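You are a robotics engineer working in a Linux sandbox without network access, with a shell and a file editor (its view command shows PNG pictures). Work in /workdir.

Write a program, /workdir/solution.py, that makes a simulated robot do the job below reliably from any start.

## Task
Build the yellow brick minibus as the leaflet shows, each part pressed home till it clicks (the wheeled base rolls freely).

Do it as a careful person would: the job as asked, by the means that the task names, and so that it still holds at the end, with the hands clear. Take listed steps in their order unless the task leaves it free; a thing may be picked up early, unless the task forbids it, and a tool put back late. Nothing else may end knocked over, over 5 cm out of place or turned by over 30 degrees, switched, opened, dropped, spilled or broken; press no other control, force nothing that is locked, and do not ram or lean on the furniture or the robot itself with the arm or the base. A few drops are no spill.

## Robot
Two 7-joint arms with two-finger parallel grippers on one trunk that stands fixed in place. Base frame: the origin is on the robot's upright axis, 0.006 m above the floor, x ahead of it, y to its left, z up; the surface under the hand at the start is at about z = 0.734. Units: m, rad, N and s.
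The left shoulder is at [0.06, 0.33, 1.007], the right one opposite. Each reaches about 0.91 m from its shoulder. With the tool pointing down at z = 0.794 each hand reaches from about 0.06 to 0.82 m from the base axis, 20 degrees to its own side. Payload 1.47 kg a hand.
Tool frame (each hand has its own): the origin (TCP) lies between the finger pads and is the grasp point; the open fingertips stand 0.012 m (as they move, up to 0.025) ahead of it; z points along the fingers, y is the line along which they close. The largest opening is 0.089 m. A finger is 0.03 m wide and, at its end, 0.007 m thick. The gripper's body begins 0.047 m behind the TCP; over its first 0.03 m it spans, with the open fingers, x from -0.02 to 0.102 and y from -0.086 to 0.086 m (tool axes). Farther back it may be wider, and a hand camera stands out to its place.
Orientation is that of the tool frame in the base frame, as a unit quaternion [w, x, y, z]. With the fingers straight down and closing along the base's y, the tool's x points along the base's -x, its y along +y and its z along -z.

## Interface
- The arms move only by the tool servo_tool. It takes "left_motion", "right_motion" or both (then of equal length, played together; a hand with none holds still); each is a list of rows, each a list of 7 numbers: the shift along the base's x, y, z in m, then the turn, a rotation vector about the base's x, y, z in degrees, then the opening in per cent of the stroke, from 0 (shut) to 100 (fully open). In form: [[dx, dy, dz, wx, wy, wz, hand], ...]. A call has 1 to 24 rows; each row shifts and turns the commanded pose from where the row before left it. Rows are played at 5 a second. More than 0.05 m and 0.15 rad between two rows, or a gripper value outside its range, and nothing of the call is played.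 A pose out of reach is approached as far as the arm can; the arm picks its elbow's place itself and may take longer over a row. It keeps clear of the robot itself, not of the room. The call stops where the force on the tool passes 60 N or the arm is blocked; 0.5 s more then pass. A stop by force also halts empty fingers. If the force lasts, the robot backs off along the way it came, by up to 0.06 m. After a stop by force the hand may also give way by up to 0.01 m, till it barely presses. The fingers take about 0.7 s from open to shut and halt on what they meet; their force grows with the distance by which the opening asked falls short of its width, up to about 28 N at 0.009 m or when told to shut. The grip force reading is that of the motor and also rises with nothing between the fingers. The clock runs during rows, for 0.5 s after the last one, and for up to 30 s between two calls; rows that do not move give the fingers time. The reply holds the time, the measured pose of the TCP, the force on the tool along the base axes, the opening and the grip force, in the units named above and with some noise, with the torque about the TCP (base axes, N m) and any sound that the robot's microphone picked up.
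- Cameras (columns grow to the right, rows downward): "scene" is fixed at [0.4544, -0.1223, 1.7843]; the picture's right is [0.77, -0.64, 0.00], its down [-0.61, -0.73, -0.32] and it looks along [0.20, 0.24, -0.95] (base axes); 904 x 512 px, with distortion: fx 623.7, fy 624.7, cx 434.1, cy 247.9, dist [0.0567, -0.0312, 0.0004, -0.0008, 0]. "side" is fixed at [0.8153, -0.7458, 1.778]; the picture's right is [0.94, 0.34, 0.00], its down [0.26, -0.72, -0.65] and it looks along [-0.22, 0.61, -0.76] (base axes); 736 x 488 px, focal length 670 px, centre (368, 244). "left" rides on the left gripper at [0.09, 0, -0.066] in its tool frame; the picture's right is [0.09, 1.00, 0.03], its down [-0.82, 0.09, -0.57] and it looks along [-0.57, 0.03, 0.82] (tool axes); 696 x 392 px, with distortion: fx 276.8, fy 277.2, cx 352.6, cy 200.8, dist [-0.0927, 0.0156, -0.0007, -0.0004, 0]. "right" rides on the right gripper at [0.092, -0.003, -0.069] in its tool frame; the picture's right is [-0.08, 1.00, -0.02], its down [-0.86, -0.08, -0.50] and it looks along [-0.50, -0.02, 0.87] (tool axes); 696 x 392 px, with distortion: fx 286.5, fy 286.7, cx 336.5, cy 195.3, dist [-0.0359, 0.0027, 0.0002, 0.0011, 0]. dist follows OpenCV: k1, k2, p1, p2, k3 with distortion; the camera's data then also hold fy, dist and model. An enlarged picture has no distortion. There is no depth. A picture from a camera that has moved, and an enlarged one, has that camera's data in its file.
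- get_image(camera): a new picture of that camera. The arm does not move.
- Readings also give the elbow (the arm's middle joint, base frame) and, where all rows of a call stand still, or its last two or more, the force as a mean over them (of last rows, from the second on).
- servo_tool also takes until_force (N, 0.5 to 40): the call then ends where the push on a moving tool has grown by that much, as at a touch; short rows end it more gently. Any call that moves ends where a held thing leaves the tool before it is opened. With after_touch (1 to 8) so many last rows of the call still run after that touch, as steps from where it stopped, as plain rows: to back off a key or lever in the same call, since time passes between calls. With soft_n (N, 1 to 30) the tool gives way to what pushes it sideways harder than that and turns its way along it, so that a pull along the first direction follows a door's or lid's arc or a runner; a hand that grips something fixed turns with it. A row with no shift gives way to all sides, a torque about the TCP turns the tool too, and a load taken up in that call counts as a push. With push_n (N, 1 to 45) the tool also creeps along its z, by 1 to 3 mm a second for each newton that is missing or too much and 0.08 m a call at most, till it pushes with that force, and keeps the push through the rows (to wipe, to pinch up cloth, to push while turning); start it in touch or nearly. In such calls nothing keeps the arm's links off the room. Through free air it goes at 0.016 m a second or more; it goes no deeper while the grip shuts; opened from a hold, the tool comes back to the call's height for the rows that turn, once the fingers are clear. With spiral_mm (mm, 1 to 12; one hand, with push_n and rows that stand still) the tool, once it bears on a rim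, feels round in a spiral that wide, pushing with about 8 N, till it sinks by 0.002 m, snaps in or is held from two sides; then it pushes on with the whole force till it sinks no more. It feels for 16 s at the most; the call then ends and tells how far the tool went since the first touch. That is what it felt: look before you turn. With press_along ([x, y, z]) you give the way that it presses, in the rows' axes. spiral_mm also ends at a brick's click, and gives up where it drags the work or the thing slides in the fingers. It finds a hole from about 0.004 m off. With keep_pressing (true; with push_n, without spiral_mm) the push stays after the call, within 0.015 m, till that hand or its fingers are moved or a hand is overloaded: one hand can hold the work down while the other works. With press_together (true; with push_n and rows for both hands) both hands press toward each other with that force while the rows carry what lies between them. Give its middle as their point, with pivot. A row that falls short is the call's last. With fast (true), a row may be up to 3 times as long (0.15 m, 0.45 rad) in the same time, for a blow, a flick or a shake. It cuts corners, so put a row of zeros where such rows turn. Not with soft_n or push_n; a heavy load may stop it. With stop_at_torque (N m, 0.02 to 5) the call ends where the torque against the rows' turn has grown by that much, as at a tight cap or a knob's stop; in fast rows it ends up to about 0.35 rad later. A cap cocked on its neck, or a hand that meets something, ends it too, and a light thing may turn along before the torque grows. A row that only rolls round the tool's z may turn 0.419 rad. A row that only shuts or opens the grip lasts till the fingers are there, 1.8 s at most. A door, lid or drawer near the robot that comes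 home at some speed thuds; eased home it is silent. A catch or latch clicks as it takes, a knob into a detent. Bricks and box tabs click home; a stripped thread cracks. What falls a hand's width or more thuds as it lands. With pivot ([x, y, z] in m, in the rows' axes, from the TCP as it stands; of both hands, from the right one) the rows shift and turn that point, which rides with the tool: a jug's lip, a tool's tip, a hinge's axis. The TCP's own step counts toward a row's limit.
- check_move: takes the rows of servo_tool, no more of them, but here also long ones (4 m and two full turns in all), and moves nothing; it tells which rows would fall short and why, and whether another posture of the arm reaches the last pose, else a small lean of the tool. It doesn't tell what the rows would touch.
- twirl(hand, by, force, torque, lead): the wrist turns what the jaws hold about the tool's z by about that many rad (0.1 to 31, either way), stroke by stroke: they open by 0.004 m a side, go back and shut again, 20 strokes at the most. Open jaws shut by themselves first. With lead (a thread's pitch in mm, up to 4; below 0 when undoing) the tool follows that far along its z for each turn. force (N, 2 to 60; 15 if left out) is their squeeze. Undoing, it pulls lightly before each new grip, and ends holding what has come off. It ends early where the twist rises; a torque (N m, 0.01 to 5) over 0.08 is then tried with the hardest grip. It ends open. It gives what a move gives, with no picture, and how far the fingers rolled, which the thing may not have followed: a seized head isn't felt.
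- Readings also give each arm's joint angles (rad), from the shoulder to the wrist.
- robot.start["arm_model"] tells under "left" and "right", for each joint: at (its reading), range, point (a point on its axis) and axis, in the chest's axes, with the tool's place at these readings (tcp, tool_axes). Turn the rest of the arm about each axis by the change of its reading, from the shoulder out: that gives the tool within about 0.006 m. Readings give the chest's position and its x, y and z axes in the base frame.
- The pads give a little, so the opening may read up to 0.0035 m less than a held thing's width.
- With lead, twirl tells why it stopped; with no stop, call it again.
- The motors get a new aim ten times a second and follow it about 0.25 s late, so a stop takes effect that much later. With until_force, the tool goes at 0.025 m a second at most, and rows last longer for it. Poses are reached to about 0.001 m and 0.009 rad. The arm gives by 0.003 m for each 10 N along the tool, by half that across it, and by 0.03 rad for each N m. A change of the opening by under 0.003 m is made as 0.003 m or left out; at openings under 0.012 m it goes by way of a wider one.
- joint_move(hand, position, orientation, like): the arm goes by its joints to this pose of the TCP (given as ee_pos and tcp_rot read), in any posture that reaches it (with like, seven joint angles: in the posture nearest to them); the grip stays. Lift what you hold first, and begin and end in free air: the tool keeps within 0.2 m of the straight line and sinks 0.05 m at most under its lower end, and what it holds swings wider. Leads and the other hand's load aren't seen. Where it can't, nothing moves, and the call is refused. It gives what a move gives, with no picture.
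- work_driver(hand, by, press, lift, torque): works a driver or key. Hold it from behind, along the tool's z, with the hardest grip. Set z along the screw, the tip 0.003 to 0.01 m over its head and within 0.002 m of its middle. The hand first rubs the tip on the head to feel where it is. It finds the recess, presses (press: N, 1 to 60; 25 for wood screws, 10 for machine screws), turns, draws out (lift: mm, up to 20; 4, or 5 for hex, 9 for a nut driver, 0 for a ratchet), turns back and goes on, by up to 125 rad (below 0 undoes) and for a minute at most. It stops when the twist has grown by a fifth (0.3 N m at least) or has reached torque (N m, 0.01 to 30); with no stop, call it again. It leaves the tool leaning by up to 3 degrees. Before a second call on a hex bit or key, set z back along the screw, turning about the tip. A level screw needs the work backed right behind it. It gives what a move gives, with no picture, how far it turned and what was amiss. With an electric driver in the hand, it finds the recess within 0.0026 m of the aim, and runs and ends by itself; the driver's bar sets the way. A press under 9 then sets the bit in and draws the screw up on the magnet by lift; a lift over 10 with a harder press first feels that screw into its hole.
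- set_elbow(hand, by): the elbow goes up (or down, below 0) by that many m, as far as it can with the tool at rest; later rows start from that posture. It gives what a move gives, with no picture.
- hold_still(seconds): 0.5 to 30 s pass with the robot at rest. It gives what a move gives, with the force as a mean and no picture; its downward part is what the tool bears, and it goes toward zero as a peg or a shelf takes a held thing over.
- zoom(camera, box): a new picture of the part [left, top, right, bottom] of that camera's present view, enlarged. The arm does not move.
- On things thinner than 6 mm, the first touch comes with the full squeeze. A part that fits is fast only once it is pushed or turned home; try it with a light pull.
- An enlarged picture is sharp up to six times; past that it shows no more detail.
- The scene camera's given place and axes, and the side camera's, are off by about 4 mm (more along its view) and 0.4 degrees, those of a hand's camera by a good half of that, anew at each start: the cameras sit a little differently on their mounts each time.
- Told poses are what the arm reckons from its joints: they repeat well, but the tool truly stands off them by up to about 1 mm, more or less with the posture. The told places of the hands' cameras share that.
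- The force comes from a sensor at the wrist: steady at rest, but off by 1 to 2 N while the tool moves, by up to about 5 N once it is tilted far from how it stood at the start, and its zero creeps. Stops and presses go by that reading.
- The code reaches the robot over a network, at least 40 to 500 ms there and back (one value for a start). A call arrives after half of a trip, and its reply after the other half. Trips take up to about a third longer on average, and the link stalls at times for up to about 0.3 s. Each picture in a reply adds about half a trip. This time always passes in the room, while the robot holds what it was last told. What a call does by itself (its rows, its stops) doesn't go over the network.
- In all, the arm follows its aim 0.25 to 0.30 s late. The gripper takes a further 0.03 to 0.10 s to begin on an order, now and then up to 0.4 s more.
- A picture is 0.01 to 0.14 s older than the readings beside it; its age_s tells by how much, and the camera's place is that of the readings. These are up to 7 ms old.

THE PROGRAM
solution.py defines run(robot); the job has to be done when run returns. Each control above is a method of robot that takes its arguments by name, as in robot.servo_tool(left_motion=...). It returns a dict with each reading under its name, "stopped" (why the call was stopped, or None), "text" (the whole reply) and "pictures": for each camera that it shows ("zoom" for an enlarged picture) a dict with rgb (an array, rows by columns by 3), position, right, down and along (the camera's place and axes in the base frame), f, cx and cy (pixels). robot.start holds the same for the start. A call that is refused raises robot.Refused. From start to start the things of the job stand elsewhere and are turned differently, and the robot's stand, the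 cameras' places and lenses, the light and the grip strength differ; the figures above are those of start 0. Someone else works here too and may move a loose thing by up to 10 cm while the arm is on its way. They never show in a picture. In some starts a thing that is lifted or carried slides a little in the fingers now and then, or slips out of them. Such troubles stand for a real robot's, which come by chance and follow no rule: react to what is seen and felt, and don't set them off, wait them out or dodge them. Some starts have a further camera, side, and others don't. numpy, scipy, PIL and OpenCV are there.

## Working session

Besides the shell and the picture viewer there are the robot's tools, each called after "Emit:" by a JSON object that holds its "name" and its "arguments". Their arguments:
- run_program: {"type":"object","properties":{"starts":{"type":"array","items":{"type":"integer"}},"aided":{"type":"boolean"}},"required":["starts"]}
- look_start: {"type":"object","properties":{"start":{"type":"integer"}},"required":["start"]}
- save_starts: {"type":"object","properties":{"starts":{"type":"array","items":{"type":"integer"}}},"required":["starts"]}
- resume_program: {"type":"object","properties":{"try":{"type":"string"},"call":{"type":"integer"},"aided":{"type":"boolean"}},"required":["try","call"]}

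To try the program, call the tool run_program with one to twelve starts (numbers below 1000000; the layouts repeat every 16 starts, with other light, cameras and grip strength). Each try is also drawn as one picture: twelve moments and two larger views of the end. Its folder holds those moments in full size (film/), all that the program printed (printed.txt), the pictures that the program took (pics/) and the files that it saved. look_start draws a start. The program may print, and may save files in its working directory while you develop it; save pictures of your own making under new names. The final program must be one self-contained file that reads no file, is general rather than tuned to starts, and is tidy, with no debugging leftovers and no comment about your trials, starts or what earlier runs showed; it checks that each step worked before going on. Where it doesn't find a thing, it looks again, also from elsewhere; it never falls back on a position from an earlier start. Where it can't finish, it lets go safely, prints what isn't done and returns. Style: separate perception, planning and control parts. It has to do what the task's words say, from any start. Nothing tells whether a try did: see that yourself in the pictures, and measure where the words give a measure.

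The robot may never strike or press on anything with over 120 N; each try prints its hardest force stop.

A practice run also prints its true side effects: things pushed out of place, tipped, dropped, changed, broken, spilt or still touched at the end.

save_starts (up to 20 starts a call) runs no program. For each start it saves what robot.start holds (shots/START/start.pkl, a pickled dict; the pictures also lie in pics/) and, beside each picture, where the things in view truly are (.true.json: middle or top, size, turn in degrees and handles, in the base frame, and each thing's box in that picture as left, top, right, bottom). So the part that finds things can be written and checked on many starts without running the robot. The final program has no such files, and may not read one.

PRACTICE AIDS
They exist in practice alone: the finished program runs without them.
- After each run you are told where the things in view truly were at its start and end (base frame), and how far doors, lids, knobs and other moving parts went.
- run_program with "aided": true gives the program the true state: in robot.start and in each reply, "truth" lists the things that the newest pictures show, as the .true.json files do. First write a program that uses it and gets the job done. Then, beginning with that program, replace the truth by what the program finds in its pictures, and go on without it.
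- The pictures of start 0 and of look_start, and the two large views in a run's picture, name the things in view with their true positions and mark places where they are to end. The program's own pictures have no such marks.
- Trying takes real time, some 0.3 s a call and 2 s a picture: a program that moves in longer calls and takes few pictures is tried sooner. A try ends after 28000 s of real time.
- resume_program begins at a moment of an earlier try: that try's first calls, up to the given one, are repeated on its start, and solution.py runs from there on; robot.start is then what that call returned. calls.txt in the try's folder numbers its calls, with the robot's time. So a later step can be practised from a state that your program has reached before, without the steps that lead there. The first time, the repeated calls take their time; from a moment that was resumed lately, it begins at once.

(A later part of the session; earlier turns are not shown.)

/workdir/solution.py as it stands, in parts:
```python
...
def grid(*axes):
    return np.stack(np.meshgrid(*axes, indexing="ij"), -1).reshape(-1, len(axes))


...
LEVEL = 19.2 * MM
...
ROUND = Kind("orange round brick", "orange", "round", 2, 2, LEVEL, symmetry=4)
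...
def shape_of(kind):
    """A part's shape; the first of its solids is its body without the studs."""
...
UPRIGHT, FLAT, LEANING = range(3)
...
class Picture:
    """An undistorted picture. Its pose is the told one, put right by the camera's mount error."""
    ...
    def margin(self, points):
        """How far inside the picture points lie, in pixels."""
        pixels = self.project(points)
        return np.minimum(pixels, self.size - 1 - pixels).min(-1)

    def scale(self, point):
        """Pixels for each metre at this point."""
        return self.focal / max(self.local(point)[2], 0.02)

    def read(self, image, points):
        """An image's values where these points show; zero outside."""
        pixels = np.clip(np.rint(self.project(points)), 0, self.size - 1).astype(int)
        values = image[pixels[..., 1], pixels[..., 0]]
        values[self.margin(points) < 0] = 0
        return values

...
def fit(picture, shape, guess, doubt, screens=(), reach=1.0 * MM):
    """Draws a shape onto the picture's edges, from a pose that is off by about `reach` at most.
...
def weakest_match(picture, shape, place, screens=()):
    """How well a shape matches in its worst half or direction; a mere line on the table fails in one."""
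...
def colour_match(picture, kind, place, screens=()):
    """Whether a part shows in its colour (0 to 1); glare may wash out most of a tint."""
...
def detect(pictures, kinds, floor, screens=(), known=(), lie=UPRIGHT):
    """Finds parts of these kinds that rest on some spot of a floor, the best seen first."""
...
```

View /workdir/runs/040_start126/film.png

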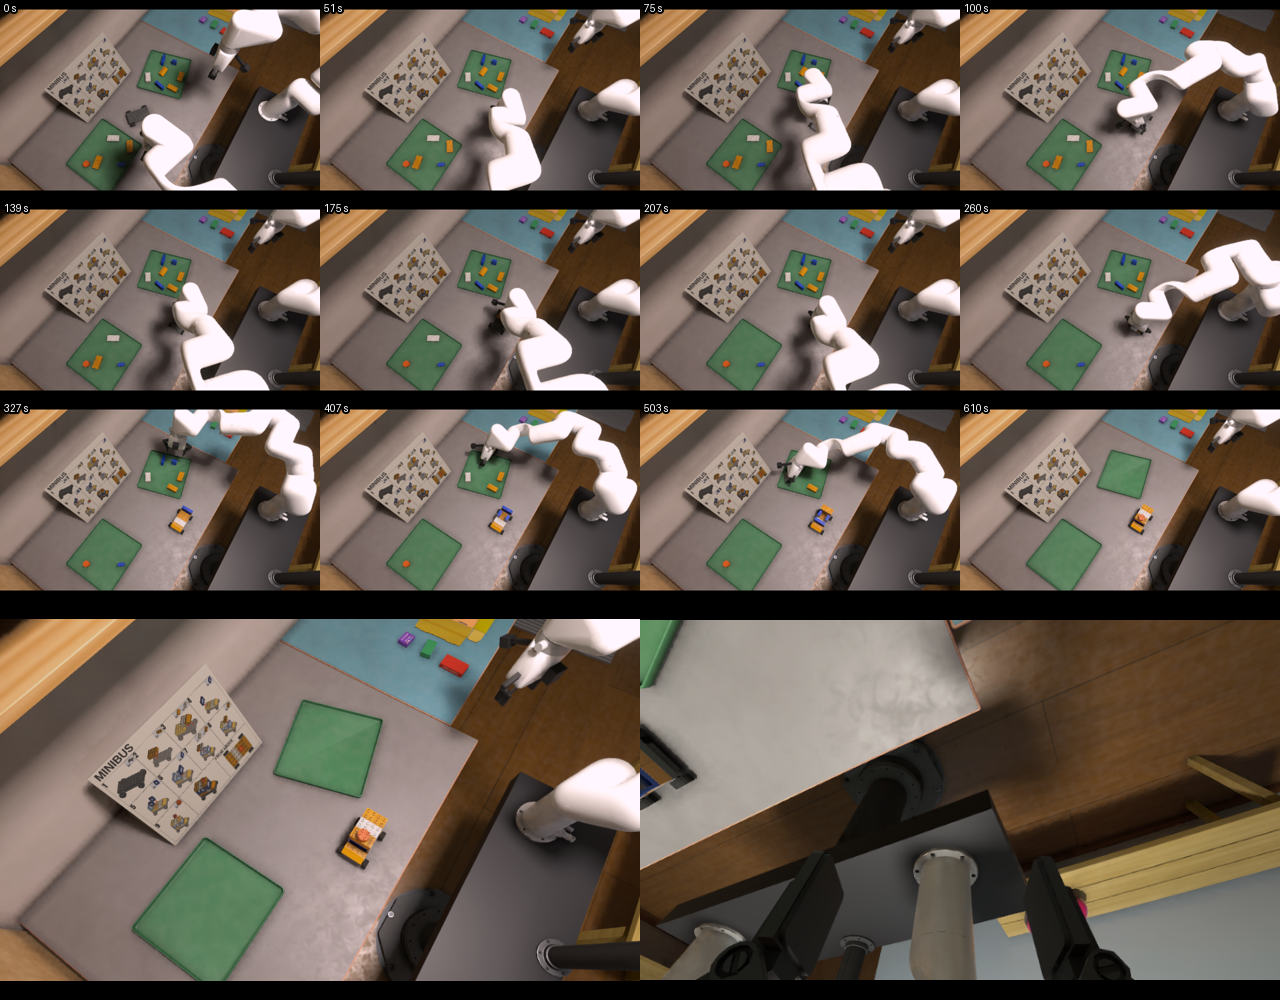

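View /workdir/dev/m116.png

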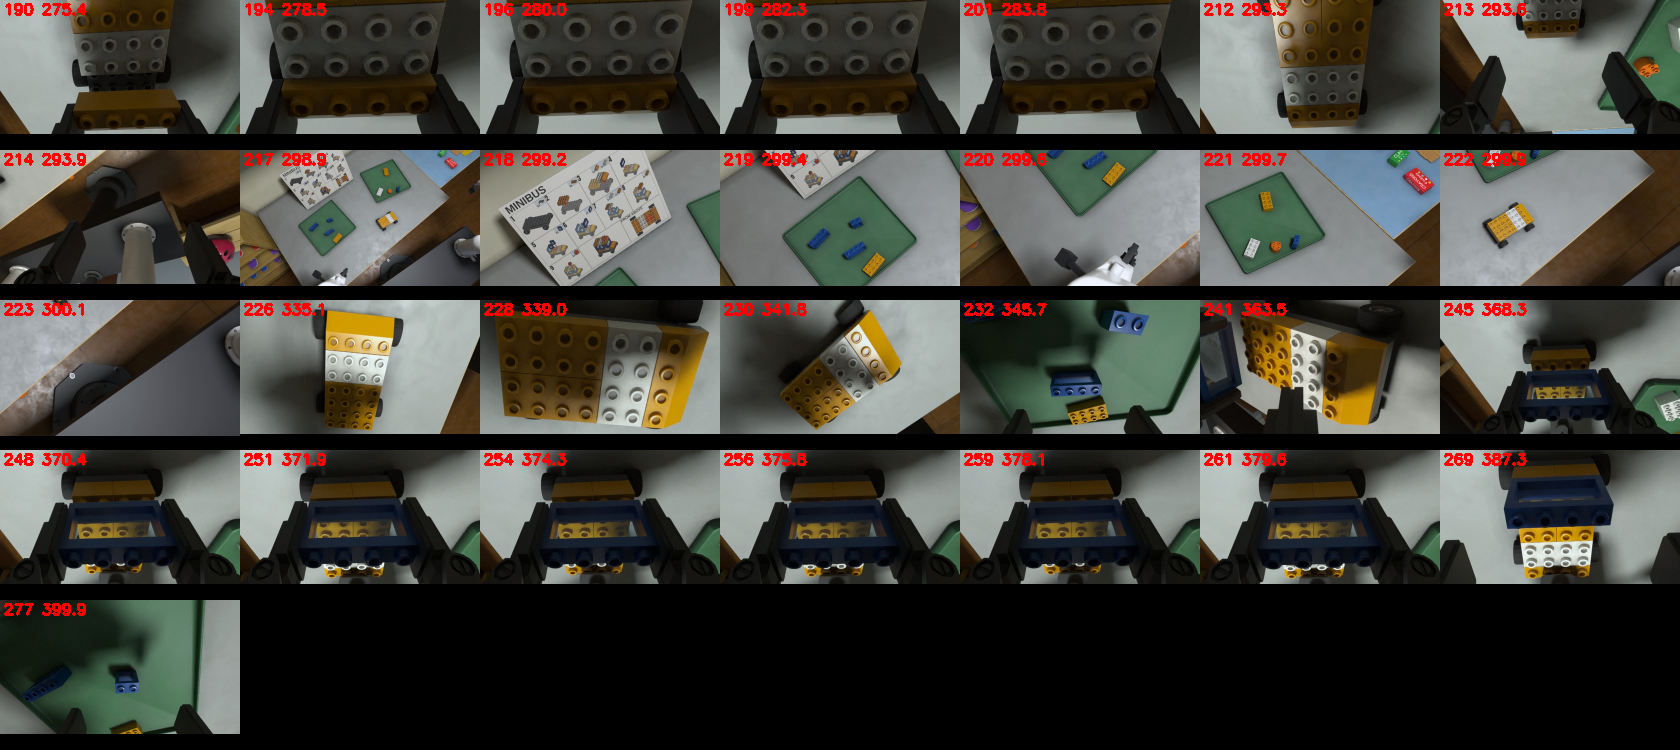

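View /workdir/dev/m121.png

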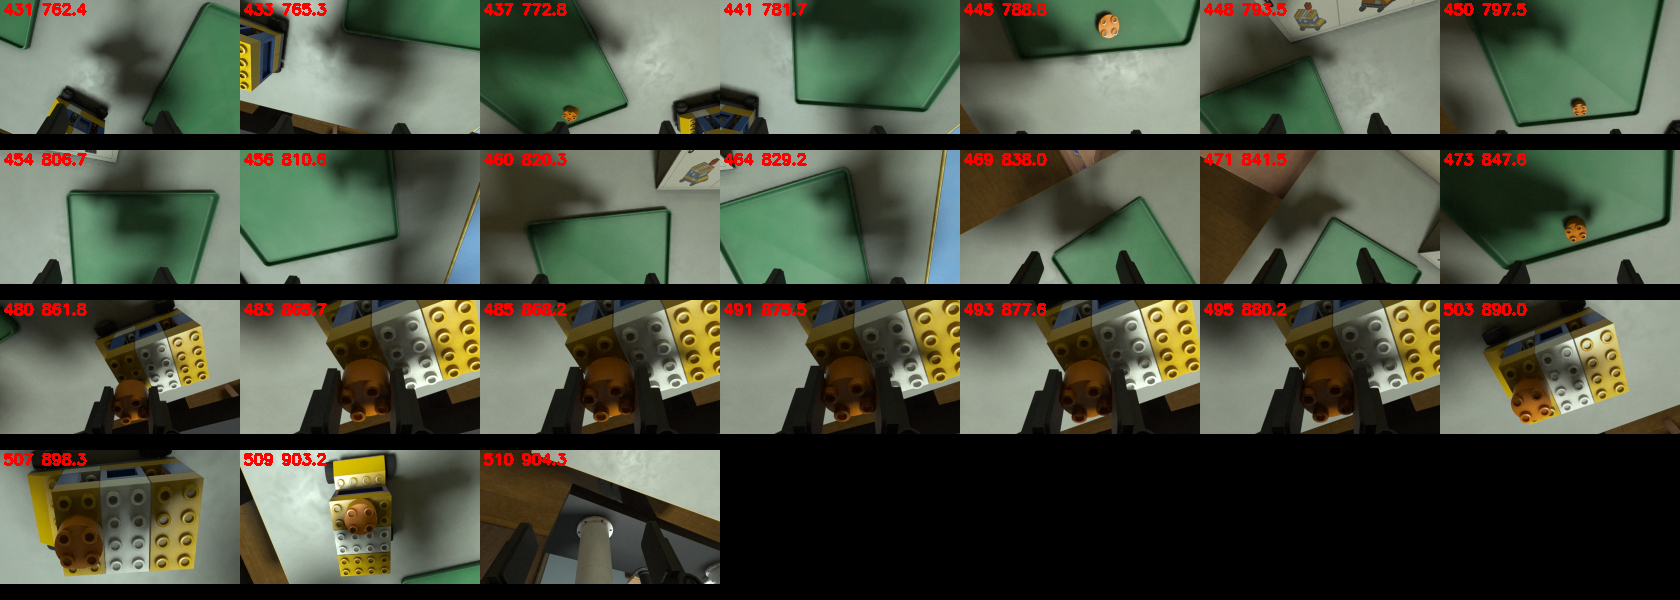

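View /workdir/dev/m122.png

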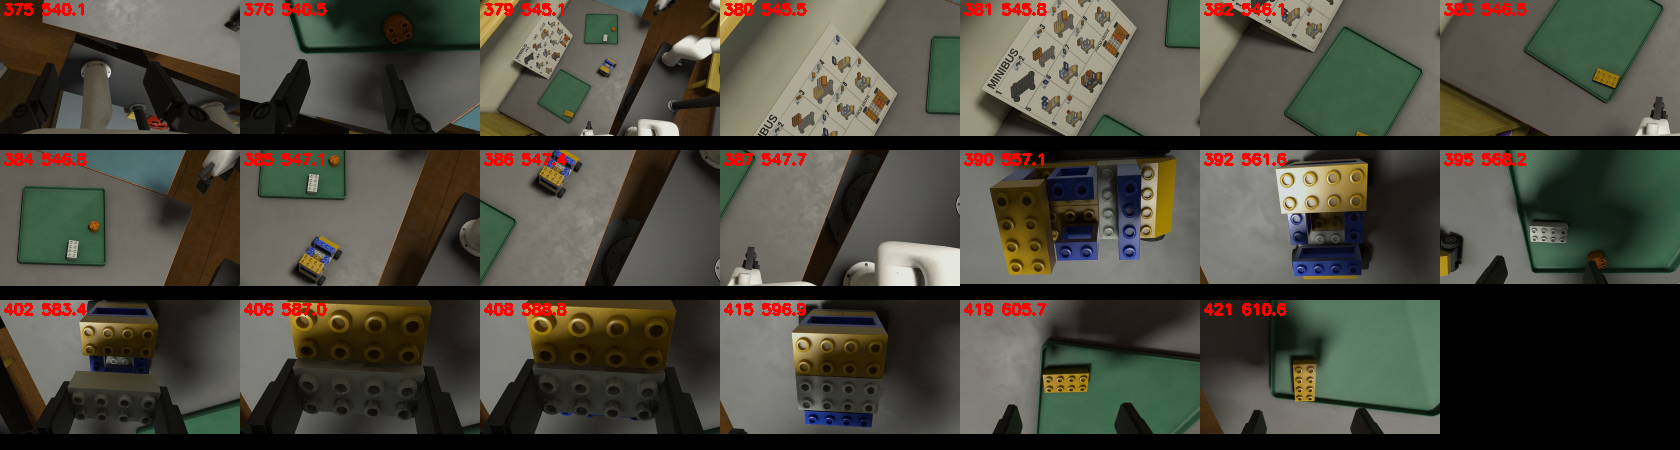

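```bash
cd /workdir && cat dev/p2_see.py; sed -n 18,128p dev/p4_plan.py
```

```text
# ======================================================================================
# Perception
# ======================================================================================

TINTS = {"orange": (-20, 32, 0.36), "yellow": (22, 68, 0.5), "blue": (190, 260, 0.3)}
FAINT_MATCH, FAIR_MATCH, CLEAR_MATCH, SURE_MATCH = 0.33, 0.44, 0.55, 0.65
UNEVENNESS = 0.2                            # by which a part's worst half may fall short of the whole


class Picture:
    """An undistorted picture. Its pose is the told one, put right by the camera's mount error."""

    def __init__(self, data, mount):
        axes = Rotation.from_matrix(np.c_[data["right"], data["down"], data["along"]]).as_matrix()
        self.rgb = np.ascontiguousarray(data["rgb"]).astype(np.float32)
        self.told = pose(data["position"], axes)
        self.pose = self.told @ mount
        self.eye = self.pose[:3, 3]
        self.focal = float(data["f"])
        self.centre = np.array([data["cx"], data["cy"]]) - 0.5
        self.size = np.array(self.rgb.shape[1::-1])
        self._fields, self._masks, self._explained = {}, {}, []

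    def without(self, shapes):
        """The same picture, in which the edges of these shapes no longer count."""
        rest = copy.copy(self)
        rest._fields = {}
        rest._explained = [shape.only(self.margin(shape.points) > 5).seen_from(self.eye) for shape in shapes]
        return rest

    def local(self, points):
        return (points - self.eye) @ self.pose[:3, :3]

    def project(self, points):
        local = self.local(points)
        return self.centre + self.focal * local[..., :2] / np.maximum(local[..., 2:], 1e-4)

    def margin(self, points):
        """How far inside the picture points lie, in pixels."""
        pixels = self.project(points)
        return np.minimum(pixels, self.size - 1 - pixels).min(-1)

    def scale(self, point):
        """Pixels for each metre at this point."""
        return self.focal / max(self.local(point)[2], 0.02)

    def read(self, image, points):
        """An image's values where these points show; zero outside."""
        pixels = np.clip(np.rint(self.project(points)), 0, self.size - 1).astype(int)
        values = image[pixels[..., 1], pixels[..., 0]]
        values[self.margin(points) < 0] = 0
        return values

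    def directions(self, points, tangents):
        local, along = self.local(points), tangents @ self.pose[:3, :3]
        return unit(along[..., :2] * local[..., 2:] - local[..., :2] * along[..., 2:])

    @cached_property
    def smooth(self):
        return cv2.GaussianBlur(self.rgb, (0, 0), 0.7)

    def edge_field(self, shrink):
        """Edge strength (0 to 1) and twice the edge's direction, as complex numbers."""
        if shrink not in self._fields:
            image = cv2.resize(self.rgb, None, fx=shrink, fy=shrink, interpolation=cv2.INTER_AREA)
            gx, gy = (cv2.Scharr(image, -1, *order) / 32 for order in ((1, 0), (0, 1)))
            energy = (gx * gx + gy * gy).sum(2) + (1.5 + 0.025 * length(image)) ** 2
            parts = np.dstack([(gy * gy - gx * gx).sum(2), -2 * (gx * gy).sum(2)]) / energy[..., None]
            drawn = np.zeros_like(parts)
            for edges in self._explained:
                columns, rows = (shrink * (self.project(edges.points) + 0.5)).astype(int).T
                dx, dy = self.directions(edges.points, edges.tangents).T
                drawn[rows, columns] = np.c_[dx * dx - dy * dy, 2 * dx * dy]
            parts[(unit(parts) * unit(cv2.blur(drawn, (3, 3)))).sum(2) > 0.7] = 0
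            parts = cv2.GaussianBlur(parts, (0, 0), 0.7)
            self._fields[shrink] = np.pad((parts[..., 0] + 1j * parts[..., 1])[1:-1, 1:-1], 1)
        return self._fields[shrink]

    def mask(self, colour):
        if colour not in self._masks:
            self._masks[colour] = colour_mask(self.rgb, colour)
        return self._masks[colour]


def colour_mask(rgb, colour):
    hue, saturation, _ = cv2.split(cv2.cvtColor(cv2.GaussianBlur(rgb, (0, 0), 1.2) + 2, cv2.COLOR_RGB2HSV))
    if colour not in TINTS:
        return saturation < 0.5
    first_hue, last_hue, least_saturation = TINTS[colour]
    return ((hue - first_hue) % 360 < last_hue - first_hue) & (saturation > least_saturation)


def scan(picture, shape, rotations, centres, density=1.2 / MM):
    """How well a shape's edges show (-1 to 1), for each rotation and each of some close centres."""
    middle = centres.mean(0)
    shrink = min(1.0, 2 ** (np.round(2 * np.log2(density / picture.scale(middle))) / 2))
    edges = picture.edge_field(shrink)
    back = np.swapaxes(rotations, 1, 2)
    points = shape.points @ back
    facing = shape.facing(unit((picture.eye - middle - points) @ rotations))
    ways = picture.directions(middle + points, shape.tangents @ back)
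    weights = (facing * (ways[..., 0] - 1j * ways[..., 1]) ** 2).astype(np.complex64)
    lens = shrink * np.array([[picture.focal, 0, 0], [0, picture.focal, 0], [*(picture.centre + 0.5), 1 / shrink]])
    offsets = (points @ picture.pose[:3, :3] @ lens).astype(np.float32)
    origins = (picture.local(centres) @ lens).astype(np.float32)
    scores = []
    batch = max(1, 50000 // (len(centres) * len(shape.points)))
    for some in (slice(first, first + batch) for first in range(0, len(rotations), batch)):
        u, v, depth = (origins[None, :, None, k] + offsets[some, None, :, k] for k in range(3))
        index = (np.clip(v / depth, 0, edges.shape[0] - 1).astype(np.int32) * edges.shape[1]
                 + np.clip(u / depth, 0, edges.shape[1] - 1).astype(np.int32))
        scores.append((edges.take(index) @ weights[some, :, None])[..., 0].real)
    return np.vstack(scores) / np.maximum(facing.sum(1), 1)[:, None]


def edge_offsets(picture, pixels, normals, spread):
    """How far along its normal an edge lies from each pixel, and how sure that is."""
    stride = max(0.5, spread / 5)
    steps = span(3 * spread + 2, stride)
    lines = pixels[:, None] + steps[None, :, None] * normals[:, None]
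    sideways = (normals[:, ::-1] * [1, -1])[:, None]
    profile = np.mean([cv2.remap(picture.smooth, (lines + k * sideways).astype(np.float32), None,
                                 cv2.INTER_LINEAR, borderMode=cv2.BORDER_REPLICATE) for k in (-1.3, 0, 1.3)], 0)
    slope = length(profile[:, 2:] - profile[:, :-2]) / np.sqrt(2 * stride)
    before, here, after = slope[:, :-2], slope[:, 1:-1], slope[:, 2:]
    peak = (here > before) & (here >= after)
    places = steps[2:-2] + peak * stride / 2 * (before - after) / np.minimum(before - 2 * here + after, -1e-6)
    contrast = (here / (1.5 + 0.025 * length(profile[:, 2:-2]))) ** 2
    weights = peak * contrast / (1 + contrast) * np.exp(-0.5 * (places / spread) ** 2)
    total = weights.sum(1)
    return (weights * places).sum(1) / (total + 1e-9), total / (total + 0.3)


def shown_edges(picture, shape, place, screens=()):
    back = inverse(place)
    shape = shape.only(picture.margin(apply(place, shape.points)) > 3)
    return shape.seen_from(apply(back, picture.eye), [screen.moved(back) for screen in screens])


def fit(picture, shape, guess, doubt, screens=(), reach=1.0 * MM):
    """Draws a shape onto the picture's edges, from a pose that is off by about `reach` at most.

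    Doubt is how far the guess may be off, along and about the shape's own axes. Gives the pose
    and how well the edges match there.
    """
    place, scale = guess, picture.scale(guess[:3, 3])
    stiffness = np.diag(1 / np.square(doubt))
    for turn_number, spread in enumerate(np.geomspace(reach, 0.2 * MM, 10)):
        if turn_number % 5 == 0:
            edges = shown_edges(picture, shape, place, screens)
            if len(edges.points) < 25:
                return guess, 0.0
        points = apply(place, edges.points)
        local = picture.local(points)
        normals = picture.directions(points, edges.tangents @ place[:3, :3].T)[:, ::-1] * [-1, 1]
        offsets, weights = edge_offsets(picture, picture.project(points), normals, max(0.8, spread * scale))
        pull = np.c_[normals, -(normals * local[:, :2]).sum(1) / local[:, 2]] * picture.focal / local[:, 2:]
        pull = pull @ picture.pose[:3, :3].T @ place[:3, :3]
        jacobian = np.c_[pull, np.cross(edges.points, pull)]
        weighted = jacobian.T * weights / 4
        strain = stiffness @ to_twist(inverse(guess) @ place)
        place = place @ from_twist(np.linalg.solve(weighted @ jacobian + stiffness, weighted @ offsets - strain))
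    quality = scan(picture, edges, place[None, :3, :3], place[None, :3, 3], density=2.5 / MM)[0, 0]
    return place, float(quality)


def fit_firmly(picture, shape, guess, doubt, screens=(), hop=PITCH):
    """Fits till the pose settles, and makes sure that it is not a whole stud off."""
    best = fit(picture, shape, guess, doubt, screens, 1.3 * MM)
    for _ in range(3):
        place, quality = best
        if quality < 0.7 * FAINT_MATCH:
            break
        hops = apply(place, hop * np.array([0 * X, X, -X, Y, -Y]))
        edges = shown_edges(picture, shape, place, screens)
        scores = np.array([scan(picture, edges, place[None, :3, :3], centre[None])[0, 0] for centre in hops])
        settled = length(place[:3, 3] - guess[:3, 3]) < 1.5 * MM
        scores[0] *= 0.9 if settled else 1.0
        if settled and (hop == 0 or scores.argmax() == 0):
            break
        guess = pose(hops[scores.argmax()], place[:3, :3])
        other = fit(picture, shape, guess, doubt, screens)
        if other[1] <= quality:
            break
        best = other
    return best


def track(picture, shape, guess, shifts, turns, doubt, screens=(), hop=0.0):
    """Finds a shape near a guess, among these shifts and turns (base frame) about its middle."""
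    edges = shown_edges(picture, shape, guess, screens).thinned(300)
    if len(edges.points) < 25:
        return guess, 0.0
    rotations, centres = turn(turns) @ guess[:3, :3], guess[:3, 3] + shifts
    scores = scan(picture, edges, rotations, centres, density=1.5 / MM)
    r, c = np.unravel_index(scores.argmax(), scores.shape)
    return fit_firmly(picture, shape, pose(centres[c], rotations[r]), doubt, screens, hop)


def weakest_match(picture, shape, place, screens=()):
    """How well a shape matches in its worst half or direction; a mere line on the table fails in one."""
    edges = shown_edges(picture, shape, place, screens)
    edges = edges.only(np.abs(edges.tangents @ unit(apply(inverse(place), picture.eye))) < 0.95)
    if len(edges.points) < 25:
        return 0.0
    points = apply(place, edges.points)
    pixels, ways = picture.project(points), picture.directions(points, edges.tangents @ place[:3, :3].T)
    groups = [group for way in spokes(8)[:, :2]
              for group in ((pixels - pixels.mean(0)) @ way > 0, np.abs(ways @ way) > 0.7)]
    return min(float(scan(picture, edges.only(group), place[None, :3, :3], place[None, :3, 3], density=2.5 / MM)[0, 0])
               for group in groups if group.any())


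def colour_match(picture, kind, place, screens=()):
    """Whether a part shows in its colour (0 to 1); glare may wash out most of a tint."""
    edges = shape_of(kind).points
    points = apply(place, 0.8 * edges[np.abs(edges[:, 2]) <= kind.half[2] + 1e-6])
    shown = picture.margin(points) > 0
    for screen in screens:
        shown &= ~screen.hides(points, unit(picture.eye - points))
    share = picture.read(picture.mask(kind.colour), points[shown]).mean() if shown.any() else 0.0
    return float(np.interp(share, (0.05, 0.3) if kind.colour in TINTS else (0.5, 0.8), (0, 1)))


def overlap(first, second):
    """Whether two sightings claim the same room."""
    if length(first.position - second.position) > length(first.kind.half) + length(second.kind.half):
        return False
    for one, other in ((first, second), (second, first)):
        points = apply(one.pose, grid(*[np.linspace(-1, 1, 4)] * 3) * (one.kind.half - 5 * MM))
        points[:, 2] = other.position[2]
        if shape_of(other.kind).solids[0].moved(other.pose).distance(points).min() < 0:
            return True
    return False


def likely_middles(picture, kind, scale):
    """Where in a picture the middle of such a part may lie."""
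    def square(size):
        return (int(size * scale) | 1,) * 2

    filled = cv2.morphologyEx(picture.mask(kind.colour).astype(np.float32), cv2.MORPH_CLOSE,
                              np.ones(square(0.8 * kind.height)))
    likely = cv2.blur(filled, square(PITCH)) > 0.4
    if kind.colour not in TINTS:
        near, far = (cv2.blur(picture.rgb.min(2), square(size)) for size in (0.02, 0.12))
        likely &= (cv2.blur(np.abs(picture.edge_field(1.0)), square(2 * PITCH)) > 0.1) & (near > 1.08 * far)
    return likely


def sweep(picture, shape, rotations, centres):
    """The likeliest poses of a shape among many centres, patch by patch, each with its score."""
    hints = []
    patches = np.unique(centres[:, :2] // (24 * MM), axis=0, return_inverse=True)[1].ravel()
    for patch in np.unique(patches):
        close = centres[patches == patch]
        scores = scan(picture, shape, rotations, close)
        for _ in range(2):
            r, c = np.unravel_index(scores.argmax(), scores.shape)
            hints.append((pose(close[c], rotations[r]), float(scores[r, c])))
            scores[:, length(close - close[c]) < 10 * MM] = -1
    return hints


def share_out(pictures, spots):
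    """Spots, grouped by the picture that shows them best."""
    choices = np.argmax([picture.margin(spots + LEVEL * Z) for picture in pictures], 0)
    return [(picture, spots[choices == k]) for k, picture in enumerate(pictures) if (choices == k).any()]


def examine(picture, hint, screens, lie):
    """Fits a part to the picture from a hint and rates it. A part seldom comes to stand on its end."""
    shape, upward = shape_of(hint.kind), np.abs(hint.pose[2, :3])
    doubt = np.r_[10 * MM - 7 * MM * upward, (8 if lie == LEANING else 0.5) * DEG + 5 * DEG * upward]
    if lie == LEANING:
        shifts, tilts = span(4 * MM, 2 * MM), span(16 * DEG, 8 * DEG)
        place, quality = track(picture, shape, hint.pose, grid(shifts, shifts, [0]),
                               grid(tilts, tilts, span(8 * DEG, 4 * DEG)), doubt, screens, PITCH)
    else:
        place, quality = fit_firmly(picture, shape, hint.pose, doubt, screens)
    if quality > FAIR_MATCH:
        quality = min(quality, weakest_match(picture, shape, place, screens) + UNEVENNESS)
        quality *= colour_match(picture, hint.kind, place, screens)
        quality -= 0.12 if underside(hint.kind, place) > 0.03 else 0.0
    count = len(shown_edges(picture, shape, place, screens).points)
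    return Thing(hint.kind, levelled(place), quality, quality ** 2 * np.sqrt(count))


def detect(pictures, kinds, floor, screens=(), known=(), lie=UPRIGHT):
    """Finds parts of these kinds that rest on some spot of a floor, the best seen first."""
    hints = []
    for kind, (picture, spots) in itertools.product(kinds, share_out(pictures, floor)):
        likely = likely_middles(picture, kind, picture.scale(spots.mean(0)))
        sample = shape_of(kind).thinned(260)
        for resting in resting_turns(kind, lie):
            likenesses = kind.symmetry if abs(resting[2, 2]) > 0.999 else 1
            angles = np.arange(0, 2 * np.pi / likenesses, 2.8 * MM / length(kind.half))
            centres = spots + Z * underside(kind, resting)
            hints += [(Thing(kind, *hint), picture) for hint in
                      sweep(picture, sample, turn(np.outer(angles, Z)) @ resting,
                            centres[picture.read(likely, centres)])]
    sightings, tried = [], []
    for hint, picture in sorted(hints, key=lambda pair: -pair[0].quality):
        if hint.quality < FAINT_MATCH / 2 or lie == LEANING and len(tried) > 200:
            break
        rivals = [other for other in tried if other.kind is hint.kind
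                  and abs(other.pose[2, 2] - hint.pose[2, 2]) < 0.35 and overlap(hint, other)]
        if len(rivals) < (7 if lie == LEANING else 4) and not (rivals and hint.quality < 0.7 * rivals[0].quality):
            tried.append(hint)
            sightings.append(examine(picture, hint, screens, lie))
    found = []
    for thing in sorted(sightings, key=lambda thing: -thing.evidence):
        if thing.quality > FAIR_MATCH and not any(overlap(thing, other) for other in [*known, *found]):
            found.append(thing)
    return found


class World:
    """What is known of the table and the things on it."""
    table: float = 0.74
    bus: np.ndarray = None
    built: tuple = ()
    loose: list = field(default_factory=list)
    trays: list = field(default_factory=list)
    leaflet: list = field(default_factory=list)
    bare: np.ndarray = None
    room: np.ndarray = None
    glimpses: list = field(default_factory=list)
    mishaps: list = field(default_factory=list)

    def dislike(self, tool):
        """A cost for a tool pose near which something went wrong before."""
        return 8 * sum(np.abs(difference(other, tool) / ([0.012] * 3 + [0.2] * 3)).max() < 1 for other in self.mishaps)

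    def floor_at(self, places):
        inside = sum((tray.outside(places) < 0 for tray in self.trays), np.zeros(np.shape(places)[:-1]))
        return self.table + TRAY_FLOOR * (inside > 0)

    def floor(self, low, high):
        """Close spots on the table and in the trays, between two corners."""
        places = grid(*[np.arange(a, b, 2 * MM) for a, b in zip(low, high)])
        return np.c_[places, self.floor_at(places)]

    def landing(self, floor, lie):
        """Where over a floor a fallen part may rest so: also on top of known things, and leaning only near some."""
        things = [thing for thing in self.known() + self.built_parts() if thing.upright]
        gaps = np.array([Tray(thing.pose, thing.kind.half[:2]).outside(floor) for thing in things])
        tops = [thing.points[:, 2].max() * (gap < 5 * MM) for thing, gap in zip(things, gaps)]
        spots = np.c_[floor[:, :2], np.max([floor[:, 2], *tops], 0)]
        return spots[(np.min([*gaps] + [tray.outside(floor) for tray in self.trays], 0) < 0.05) | (lie == FLAT)]

    def is_on_table(self, point):
        """Whether a point lies near the bare table or a tray, and not on the leaflet with its drawn parts."""
        gap = min([*length(self.bare - point[:2]), *[tray.outside(point) for tray in self.trays]], default=0.0)
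        return gap < 0.08 and clearance(point, self.leaflet) > -0.015

    def extent(self):
        """Two corners of the stretch of table on which the bus and its parts may be."""
        if len(self.trays) < 2:
            return TableMap.LOW, TableMap.HIGH
        middles = np.array([tray.pose[:2, 3] for tray in self.trays] + ([] if self.bus is None else [self.bus[:2, 3]]))
        return middles.min(0) - 0.23, middles.max(0) + 0.23

    def steps_left(self):
        return [step for step in LEAFLET if step not in self.built]

    def missing(self):
        """The kinds of part of which more are needed than were found."""
        needed, found = [step.kind for step in self.steps_left()], [thing.kind for thing in self.loose]
        return [kind for kind in dict.fromkeys(needed) if needed.count(kind) > found.count(kind)]

    def note(self, things):
        """Adds these things in place of the older sightings that they overlap."""
        self.loose = [old for old in self.loose if not any(overlap(old, new) for new in things)] + things

    def note_missing(self, things, sure=SURE_MATCH):
        """Adds those of these things that were missing; a less sure sighting is only kept as a glimpse."""
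        for thing in things:
            others = [shape_of(other.kind).solids[0].moved(other.pose) for other in self.known() + self.built_parts()]
            if thing.kind in self.missing() and not sinks_into(thing.kind, thing.pose, others):
                (self.loose if thing.quality > sure else self.glimpses).append(thing)

    def trust_glimpses(self):
        """Takes the likeliest glimpses for the parts that are still missing."""
        def credit(thing):
            letdowns = sum(length(tool[:2, 3] - thing.position[:2]) < 0.04 for tool in self.mishaps)
            return thing.quality - 0.05 * letdowns

        likely = [thing for thing in self.glimpses if self.is_on_table(thing.position)]
        self.note_missing(sorted(likely, key=credit, reverse=True), FAIR_MATCH)

    def known(self):
        return [Thing(BASE, self.bus), *self.loose]

    def built_parts(self):
        return [Thing(step.kind, self.bus @ step.seat) for step in self.built]

    def shapes(self):
        return ([bus_shape(self.built).moved(self.bus)]
                + [shape_of(thing.kind).moved(thing.pose) for thing in self.loose])

    def in_the_way(self):
        """The loose parts that lie on the bus or stand close by it."""
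        room = Solid.box(-BASE.half - [0.02, 0.02, -PLATE], BASE.half + [0.02, 0.02, 0.2]).moved(self.bus)
        return [thing for thing in self.loose if room.distance(thing.points).min() < 0]

    def fences(self):
        """What lies beyond the trays on either side counts as solid, since furniture may stand there."""
        low, high = self.extent()
        return [Solid(np.array([Y]), low[1:] - 0.04), Solid(np.array([-Y]), -high[1:] - 0.04)]

    def obstacles(self, near, but=None, with_bus=True):
        solids = [wall for tray in self.trays for wall in tray.solids(self.table)] + self.leaflet + self.fences()
        solids += [solid.moved(thing.pose) for thing in self.loose if thing is not but for solid in bulk_of(thing.kind)]
        if with_bus:
            solids += [solid.moved(self.bus) for solid in bus_bulk(self.built)]
        return [solid for solid in solids if solid.distance(near) < 0.25]

    def skyline(self, start, end, breadth=0.16):
        """The height of the tallest thing that may stand along a way."""
        way = np.linspace(start[:2], end[:2], 20)
        top = self.table + TRAY_FLOOR + 2 * LEVEL + STUD_HEIGHT
        for thing in self.loose + self.built_parts():
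            if length(way - thing.position[:2]).min() < breadth:
                top = max(top, thing.points[:, 2].max())
        return top
```

```bash
cd /workdir && ls dev; ls shots | wc -l; grep -n "orange\|ROUND\|round" dev/p1_model.py | head -20
```

```text
ask.py
ask0.py
ask2.py
ask3.py
build.sh
chk.sh
dbg.py
dist.py
e1.py
e2.py
e3.py
e4.py
ed.py
end037.png
farm.py
farmset.py
farmtrue.pkl
good_021.py
good_023.py
good_028.py
good_030.py
good_037.py
good_040.py
lg.py
m112.png
m116.png
m121.png
m122.png
mkexp.py
mont.py
mont2.py
ov.py
p1_model.py
p2_see.py
p3_table.py
p4_plan.py
p5_ctl.py
p6_job.py
p7_job.py
pr.sh
s1.py
s2.py
s3.py
s4.py
s5.py
s6.py
short.py
slip.py
sm.py
sm.sh
t1.py
t2.py
t20.py
t21.py
t3.py
t30.py
t31.py
t32.py
t33.py
t4.py
t5.py
t6.py
t7.py
t8.py
t9.py
t_lib.py
v0.py
x1.py
x2.py
x3.py
x4.py
x5.py
x6.py
x_lib.py
16
98:    count = int(round(half / step))
102:def around(point, radius, height=0.02):
191:ROUND = Kind("orange round brick", "orange", "round", 2, 2, LEVEL, symmetry=4)
222:    Step("roof light", ROUND, 4.5, 1.5, 4),
294:def round_edge(centre, radius, count, cap=None, outward=1, steepness=(0.3, 0.5)):
300:    """The edges of a square opening in the face that lies round this middle."""
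324:    if kind.form == "round":
325:        edges = [point for cap in (Z, -Z) for point in round_edge(h * cap, a, 48, cap, steepness=[0])]
326:        edges += round_edge(-h * Z, a - WALL, 40, -Z, outward=0, steepness=[0.3])
338:        edges += round_edge(np.array([x, 0, -h]), TUBE_RADIUS * kind.rows, 8 * kind.rows, -Z, outward=0)
342:        edges += round_edge(top, STUD_RADIUS, 14, Z, steepness=(0.01, 0.4, 0.2))
343:        edges += round_edge(top, STUD_BORE, 12, Z, outward=-1) + round_edge(np.r_[stud, h], STUD_RADIUS + 0.1 * MM, 14)
374:    others = {"round": [(90, roll) for roll in rolls], "slope": [(90, 90), (90, -90), (-139.5, 0)]}
378:    return list({max(tuple(np.round(way[2] @ like[:3, :3], 3)) for like in kind.likenesses): way
```

```bash
cd /workdir && cat > dev/q1.py <<'E'
import sys,glob,json,os,numpy as np,cv2
sys.path.insert(0,'/workdir')
from solution import *
from PIL import Image
def load(f):
    d=json.load(open(f[:-4]+'.json')); d['rgb']=np.array(Image.open(f).convert('RGB')); return Picture(d,np.eye(4))
def rate(pic,pos):
    out=[]
    for dz in (-0.004,0,0.004):
        fl=grid(np.arange(pos[0]-.03,pos[0]+.03,.002),np.arange(pos[1]-.03,pos[1]+.03,.002),[pos[2]-LEVEL/2+dz])
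        for t in detect([pic],[ROUND],fl,lie=FLAT):
            sh=shape_of(ROUND)
            raw=fit(pic,sh,t.pose,np.r_[[3e-3]*3,[.02]*3])[1]
            out.append((round(t.quality,2),round(raw,2),round(weakest_match(pic,sh,t.pose),2),round(colour_match(pic,ROUND,t.pose),2),t.upright))
    hsv=cv2.cvtColor(cv2.GaussianBlur(pic.rgb,(0,0),1.2)+2,cv2.COLOR_RGB2HSV)
    pts=np.array(pos)+grid(np.linspace(-.008,.008,7),np.linspace(-.008,.008,7),[0.005])
    return out,np.percentile(pic.read(hsv,pts)[:,0],[10,50,90]).round()
d='runs/040_start121'; pos=np.array([0.552,0.303,0.751])
for f in sorted(glob.glob(d+'/pics/*zoom.png')):
    if int(os.path.basename(f)[:3])>474: break
    p=load(f)
    if p.margin(pos)>15 and p.scale(pos)>900:
        print(os.path.basename(f),round(p.eye[2],2),round(p.scale(pos)),*rate(p,pos))
E
python3 dev/q1.py
```

```text
005_zoom.png 1.88 1158 [] [32. 35. 45.]
006_zoom.png 1.88 1150 [] [32. 35. 44.]
068_zoom.png 1.88 1139 [] [32. 35. 47.]
069_zoom.png 1.88 1131 [] [32. 35. 47.]
077_zoom.png 0.91 1481 [(0.59, 0.59, 0.52, 1.0, np.True_), (0.61, 0.6, 0.54, 1.0, np.True_), (0.59, 0.59, 0.51, 1.0, np.True_)] [29. 32. 33.]
103_zoom.png 0.9 1210 [(0.45, 0.43, 0.35, 1.0, np.False_)] [30. 33. 35.]
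248_zoom.png 0.91 1975 [(0.71, 0.71, 0.66, 1.0, np.True_), (0.72, 0.71, 0.67, 1.0, np.True_), (0.72, 0.71, 0.67, 1.0, np.True_)] [26. 32. 33.]
304_zoom.png 0.91 2254 [(0.75, 0.75, 0.69, 1.0, np.True_), (0.76, 0.75, 0.69, 1.0, np.True_), (0.76, 0.75, 0.7, 1.0, np.True_)] [24. 31. 32.]
411_zoom.png 1.88 1139 [] [32. 34. 48.]
412_zoom.png 1.88 1131 [] [32. 35. 52.]
427_zoom.png 0.98 1504 [(0.68, 0.68, 0.61, 1.0, np.True_), (0.68, 0.68, 0.61, 1.0, np.True_), (0.68, 0.68, 0.61, 1.0, np.True_)] [28. 31. 32.]
437_zoom.png 0.98 1165 [(0.46, 0.7, 0.65, 0.66, np.True_), (0.46, 0.7, 0.64, 0.65, np.True_), (0.45, 0.7, 0.65, 0.65, np.True_)] [30. 34. 34.]
445_zoom.png 0.98 1858 [(0.47, 0.48, 0.72, 1.0, np.True_), (0.48, 0.47, 0.73, 1.0, np.True_), (0.49, 0.48, 0.75, 1.0, np.True_)] [29. 31. 32.]
450_zoom.png 0.98 1286 [(0.62, 0.63, 0.58, 1.0, np.True_), (0.64, 0.63, 0.61, 1.0, np.True_), (0.63, 0.63, 0.59, 1.0, np.True_)] [29. 31. 32.]
473_zoom.png 0.91 1892 [(0.7, 0.7, 0.67, 1.0, np.True_), (0.71, 0.71, 0.67, 1.0, np.True_), (0.71, 0.7, 0.67, 1.0, np.True_)] [29. 32. 33.]
```

```bash
cd /workdir && ls shots/0 shots/0/pics; python3 -c "
import json;d=json.load(open(__import__('glob').glob('shots/9/pics/*scene.true.json')[0]));print(str(d)[:700])"; ls shots; ls runs | wc -l; nproc; sed -n 1,80p dev/p3_table.py
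```

```text
shots/0:
pics
start.pkl

shots/0/pics:
000_left.json
000_left.png
000_left.true.json
000_right.json
000_right.png
000_right.true.json
000_scene.json
000_scene.png
000_scene.true.json
000_side.json
000_side.png
000_side.true.json
{'time_s': 0.0, 'things': [{'name': 'dark grey wheeled base', 'centre': [0.606, 0.057, 0.753], 'size': [0.128, 0.09, 0.036], 'yaw': -30.0, 'tilt': 0, 'foot_top_z': [0.735, 0.771], 'box': [426, 203, 494, 257]}, {'name': 'yellow two-by-four brick', 'centre': [0.787, -0.28, 0.751], 'size': [0.064, 0.032, 0.023], 'yaw': -71.0, 'tilt': 0, 'foot_top_z': [0.739, 0.763], 'box': [625, 232, 660, 255]}, {'name': 'yellow two-by-four brick', 'centre': [0.693, 0.303, 0.751], 'size': [0.064, 0.032, 0.023], 'yaw': -117.0, 'tilt': 0, 'foot_top_z': [0.739, 0.763], 'box': [372, 123, 400, 157]}, {'name': 'white two-by-four brick', 'centre': [0.595, -0.28, 0.751], 'size': [0.064, 0.032, 0.023], 'yaw': 178.0, 'ti
0
1
10
11
12
13
14
15
2
3
4
5
6
7
8
9
140
2
@dataclass
class Tray:
    pose: np.ndarray
    half: np.ndarray

    def outside(self, places):
        """How far places (x, y) lie outside the tray; below zero within it."""
        local = (np.asarray(places)[..., :2] - self.pose[:2, 3]) @ self.pose[:2, :2]
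        return (np.abs(local) - self.half).max(-1)

    def solids(self, table):
        block = Solid.box([*-self.half, table - 0.1], [*self.half, table + TRAY_RIM])
        walls = [block.cut(-way, way * np.r_[self.half - TRAY_WALL, 0]) for way in (X, -X, Y, -Y)]
        return [solid.moved(self.pose) for solid in walls]


class TableMap:
    """A picture laid flat on a level plane, with the table's own colour made grey."""
    CELL = 2 * MM
    LOW, HIGH = np.array([0.2, -0.8]), np.array([1.15, 0.8])

    def __init__(self, picture, height):
        axes = [np.arange(a, b, self.CELL) for a, b in zip(self.LOW, self.HIGH)]
        points = grid(*axes, [height]).reshape(len(axes[0]), len(axes[1]), 3)
        rgb = cv2.remap(picture.smooth, picture.project(points).astype(np.float32), None, cv2.INTER_LINEAR) + 4
        self.height, self.places = height, points[..., :2]
        self.shown = (picture.margin(points) > 3) & (rgb.max(2) > 5)
        tints = (rgb / rgb.mean(2, keepdims=True))[self.shown]
        usual = np.median(tints, 0)
        for radius in (0.15, 0.1, 0.06):
            usual = np.median(np.vstack([tints[length(tints - usual) < radius], usual]), 0)
        self.rgb = rgb / usual

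    def patches(self, mask, least_area):
        """The outlines of a mask's patches in the base frame, the largest first."""
        outlines = cv2.findContours(mask, cv2.RETR_EXTERNAL, cv2.CHAIN_APPROX_NONE)[0]
        large = [outline for outline in outlines if cv2.contourArea(outline) * self.CELL ** 2 > least_area]
        return [(self.LOW + outline[:, 0, ::-1] * self.CELL).astype(np.float32)
                for outline in sorted(large, key=cv2.contourArea, reverse=True)]

    def trays(self):
        greenness = self.rgb[..., 1] / self.rgb[..., ::2].max(2) - 1
        green = (greenness > 0.45 * np.median(np.r_[greenness[greenness > 0.04], 0.2])).astype(np.uint8)
        boxes = map(cv2.minAreaRect, self.patches(cv2.morphologyEx(green, cv2.MORPH_OPEN, np.ones((3, 3))), 0.02))
        return [Tray(pose([*middle, 0], turn(Z * angle * DEG)), np.array(size) / 2)
                for middle, size, angle in boxes if 0.15 < min(size) and max(size) < 0.45]

    def clutter(self, base):
        """Edges of some length, but for those of the base."""
        shade = cv2.GaussianBlur(np.log(self.rgb + 20), (0, 0), 1.0)
        edges = cv2.Canny(np.clip(90 * (shade - 3), 0, 255).astype(np.uint8), 22, 50, L2gradient=True)
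        edges[length(self.places - base[:2]) < 0.115] = 0
        _, labels, sizes, _ = cv2.connectedComponentsWithStats(edges)
        return ((sizes[labels, cv2.CC_STAT_AREA] > 15) & (edges > 0)).astype(np.uint8)

    def beside(self, trays):
        return np.min([tray.outside(self.places) for tray in trays] + [np.ones(self.shown.shape)], 0)

    def bare_places(self, trays, base):
        """Places on the bare table round the base, and how much room each of them has."""
        free = self.shown & (self.clutter(base) == 0) & (self.beside(trays) > 0)
        room = cv2.distanceTransform(free.astype(np.uint8), cv2.DIST_L2, 5) * self.CELL
        labels = cv2.connectedComponents((room > 0.04).astype(np.uint8))[1]
        bare = ((labels == labels.flat[length(self.places - base[:2]).argmin()]) & (labels > 0))[::4, ::4]
        return self.places[::4, ::4][bare], room[::4, ::4][bare]

    def leaflet(self, trays, base):
        """The printed card that leans back behind the base, as solids."""
        behind = (self.places[..., 0] > base[0] + 0.05) & (np.abs(self.places[..., 1] - base[1]) < 0.4)
        printed = self.clutter(base) * (behind & (self.beside(trays) > 0.02))
        for operation, size in ((cv2.MORPH_CLOSE, 39), (cv2.MORPH_OPEN, 25)):
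            printed = cv2.morphologyEx(printed, operation, np.ones((size, size)))
        solids = []
        for outline in self.patches(printed, 0.015)[:1]:
            foot = cv2.convexHull(outline[outline[:, 0] < outline[:, 0].min() + 0.15])[:, 0]
            sides = unit(np.roll(foot, -1, 0) - foot)[:, ::-1] * [1, -1]
            sides *= np.sign((sides * (foot - foot.mean(0))).sum(1))[:, None]
            normals = unit(np.c_[sides, 0.25 * (sides[:, 0] < -0.8)])
            solids.append(Solid(normals, (normals * np.c_[foot, np.full(len(foot), self.height)]).sum(1) + 0.015))
        return solids
```

```bash
cd /workdir && cat > dev/q2.py <<'E'
import sys,glob,json,os,re,pickle,numpy as np,cv2
sys.path.insert(0,'/workdir')
from solution import *
from PIL import Image
truth={}
for l in range(16):
    th={}
    for f in glob.glob(f'shots/{l}/pics/*.true.json'):
        for t in json.load(open(f))['things']:
            th[(t['name'],round(t['centre'][0],2),round(t['centre'][1],2))]=t
    truth[l]=list(th.values())
def load(f):
    d=json.load(open(f[:-4]+'.json')); d['rgb']=np.array(Image.open(f).convert('RGB')); return Picture(d,np.eye(4))
def tint(pic,hsv,t):
    pts=np.array(t['centre'])+grid(np.linspace(-.012,.012,9),np.linspace(-.012,.012,9),[0.005])
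    if pic.margin(pts).min()<2: return None
    v=pic.read(hsv,pts); h=(v[:,0]+60)%360-60
    if 'blue' in t['name']: ok=(h>170)&(h<290)&(v[:,1]>.2)
    elif 'white' in t['name']: ok=v[:,2]>0.8*v[:,2].max()
    else: ok=(h<75)&(v[:,1]>.3)
    if ok.mean()<(.25 if 'blue' in t['name'] else .4): return None
    return np.median(h[ok]),np.median(v[ok,1])
runs={}
for d in sorted(glob.glob('runs/0*_start*')):
    m=re.match(r'runs/(\d+)_start(\d+)$',d)
    if m and int(m[1])>=18 and len(glob.glob(d+'/pics/*zoom.png'))>40: runs[int(m[2])]=d
res=[]
for s,d in sorted(runs.items()):
    for f in sorted(glob.glob(d+'/pics/*.png')):
        n=int(os.path.basename(f)[:3])
        if n==0 or n>330: continue
        j=json.load(open(f[:-4]+'.json')); scene=j['position'][2]>1.35
        if scene and n>20: continue
        if not scene and abs(j['position'][1])<0.1: continue
        p=load(f); hsv=cv2.cvtColor(cv2.GaussianBlur(p.rgb,(0,0),1.2)+2,cv2.COLOR_RGB2HSV)
        for t in truth[s%16]:
            c=t['name'].split()[0]
            if c in('orange','yellow','blue') or c=='white' and scene:
                r=tint(p,hsv,t)
                if r: res.append((s,scene,c,*r,f))
pickle.dump(res,open('dev/hues.pkl','wb'))
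print(len(runs))
for scene in (True,False):
    for c in ('orange','yellow','blue','white'):
        per={}
        for r in res:
            if r[1]==scene and r[2]==c: per.setdefault(r[0],[]).append(r[3:5])
        if not per: continue
        a=np.array([np.median(v,0) for v in per.values()])
        print('scene' if scene else 'hand',c,len(a),'hue',np.percentile(a[:,0],[0,5,50,95,100]).round(),'sd',a[:,0].std().round(1),'sat',np.percentile(a[:,1],[0,5,50,95,100]).round(2))
rows=[]
for s in runs:
    o=[r[3] for r in res if r[:3]==(s,True,'orange')]; y=[r[3] for r in res if r[:3]==(s,True,'yellow')]
    if o and y: rows.append((round(float(np.median(o))),round(float(np.median(y))),s))
print(sorted(rows))
E
time python3 dev/q2.py
```

```text
94
scene orange 94 hue [14. 16. 25. 30. 34.] sd 4.6 sat [0.63 0.69 0.83 0.93 0.97]
scene yellow 94 hue [31. 34. 40. 46. 51.] sd 3.9 sat [0.73 0.82 0.93 0.97 0.97]
scene blue 94 hue [211. 214. 219. 226. 227.] sd 3.9 sat [0.51 0.64 0.72 0.79 0.82]
scene white 94 hue [-18.   2.  47. 165. 221.] sd 41.2 sat [0.01 0.03 0.1  0.17 0.21]
hand orange 91 hue [10. 13. 22. 28. 32.] sd 4.7 sat [0.49 0.59 0.79 0.94 0.97]
hand yellow 94 hue [27. 29. 37. 44. 48.] sd 4.3 sat [0.62 0.71 0.85 0.96 0.96]
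hand blue 94 hue [211. 213. 220. 226. 227.] sd 4.1 sat [0.46 0.55 0.65 0.73 0.78]
[(14, 31, 46), (15, 34, 95), (16, 33, 24), (16, 33, 28), (16, 33, 78), (16, 34, 50), (16, 34, 104), (16, 35, 113), (16, 36, 84), (17, 34, 57), (17, 35, 99), (18, 34, 65), (18, 35, 49), (18, 35, 100), (18, 36, 77), (18, 36, 81), (19, 35, 107), (19, 36, 54), (19, 36, 58), (19, 37, 32), (19, 37, 109), (19, 38, 68), (19, 40, 115), (20, 36, 90), (20, 36, 93), (21, 37, 126), (21, 38, 108), (21, 39, 43), (21, 39, 66), (22, 37, 88), (22, 39, 86), (22, 40, 67), (22, 40, 83), (22, 40, 117), (23, 38, 73), (23, 39, 63), (23, 39, 97), (23, 41, 70), (24, 38, 111), (24, 39, 20), (24, 39, 47), (24, 39, 56), (24, 39, 119), (25, 37, 128), (25, 38, 120), (25, 39, 72), (25, 40, 74), (25, 40, 82), (25, 40, 114), (25, 40, 118), (25, 40, 124), (25, 41, 69), (25, 42, 91), (25, 42, 116), (25, 43, 85), (25, 43, 89), (26, 41, 75), (26, 41, 92), (26, 41, 110), (26, 41, 112), (26, 42, 21), (26, 43, 103), (27, 40, 79), (27, 41, 55), (27, 41, 105), (27, 42, 53), (27, 43, 22), (27, 43, 33), (27, 43, 96), (27, 44, 25), (27, 44, 94), (27, 44, 123), (28, 40, 80), (28, 41, 59), (28, 42, 26), (28, 42, 39), (28, 44, 45), (28, 44, 62), (28, 44, 98), (28, 44, 106), (28, 45, 61), (29, 44, 34), (29, 44, 52), (29, 44, 60), (29, 45, 35), (29, 47, 101), (29, 47, 102), (30, 44, 71), (30, 45, 122), (30, 46, 76), (31, 45, 64), (32, 46, 125), (32, 49, 87), (34, 51, 121)]
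real	0m53.956s
user	0m43.106s
sys	0m2.404s
```

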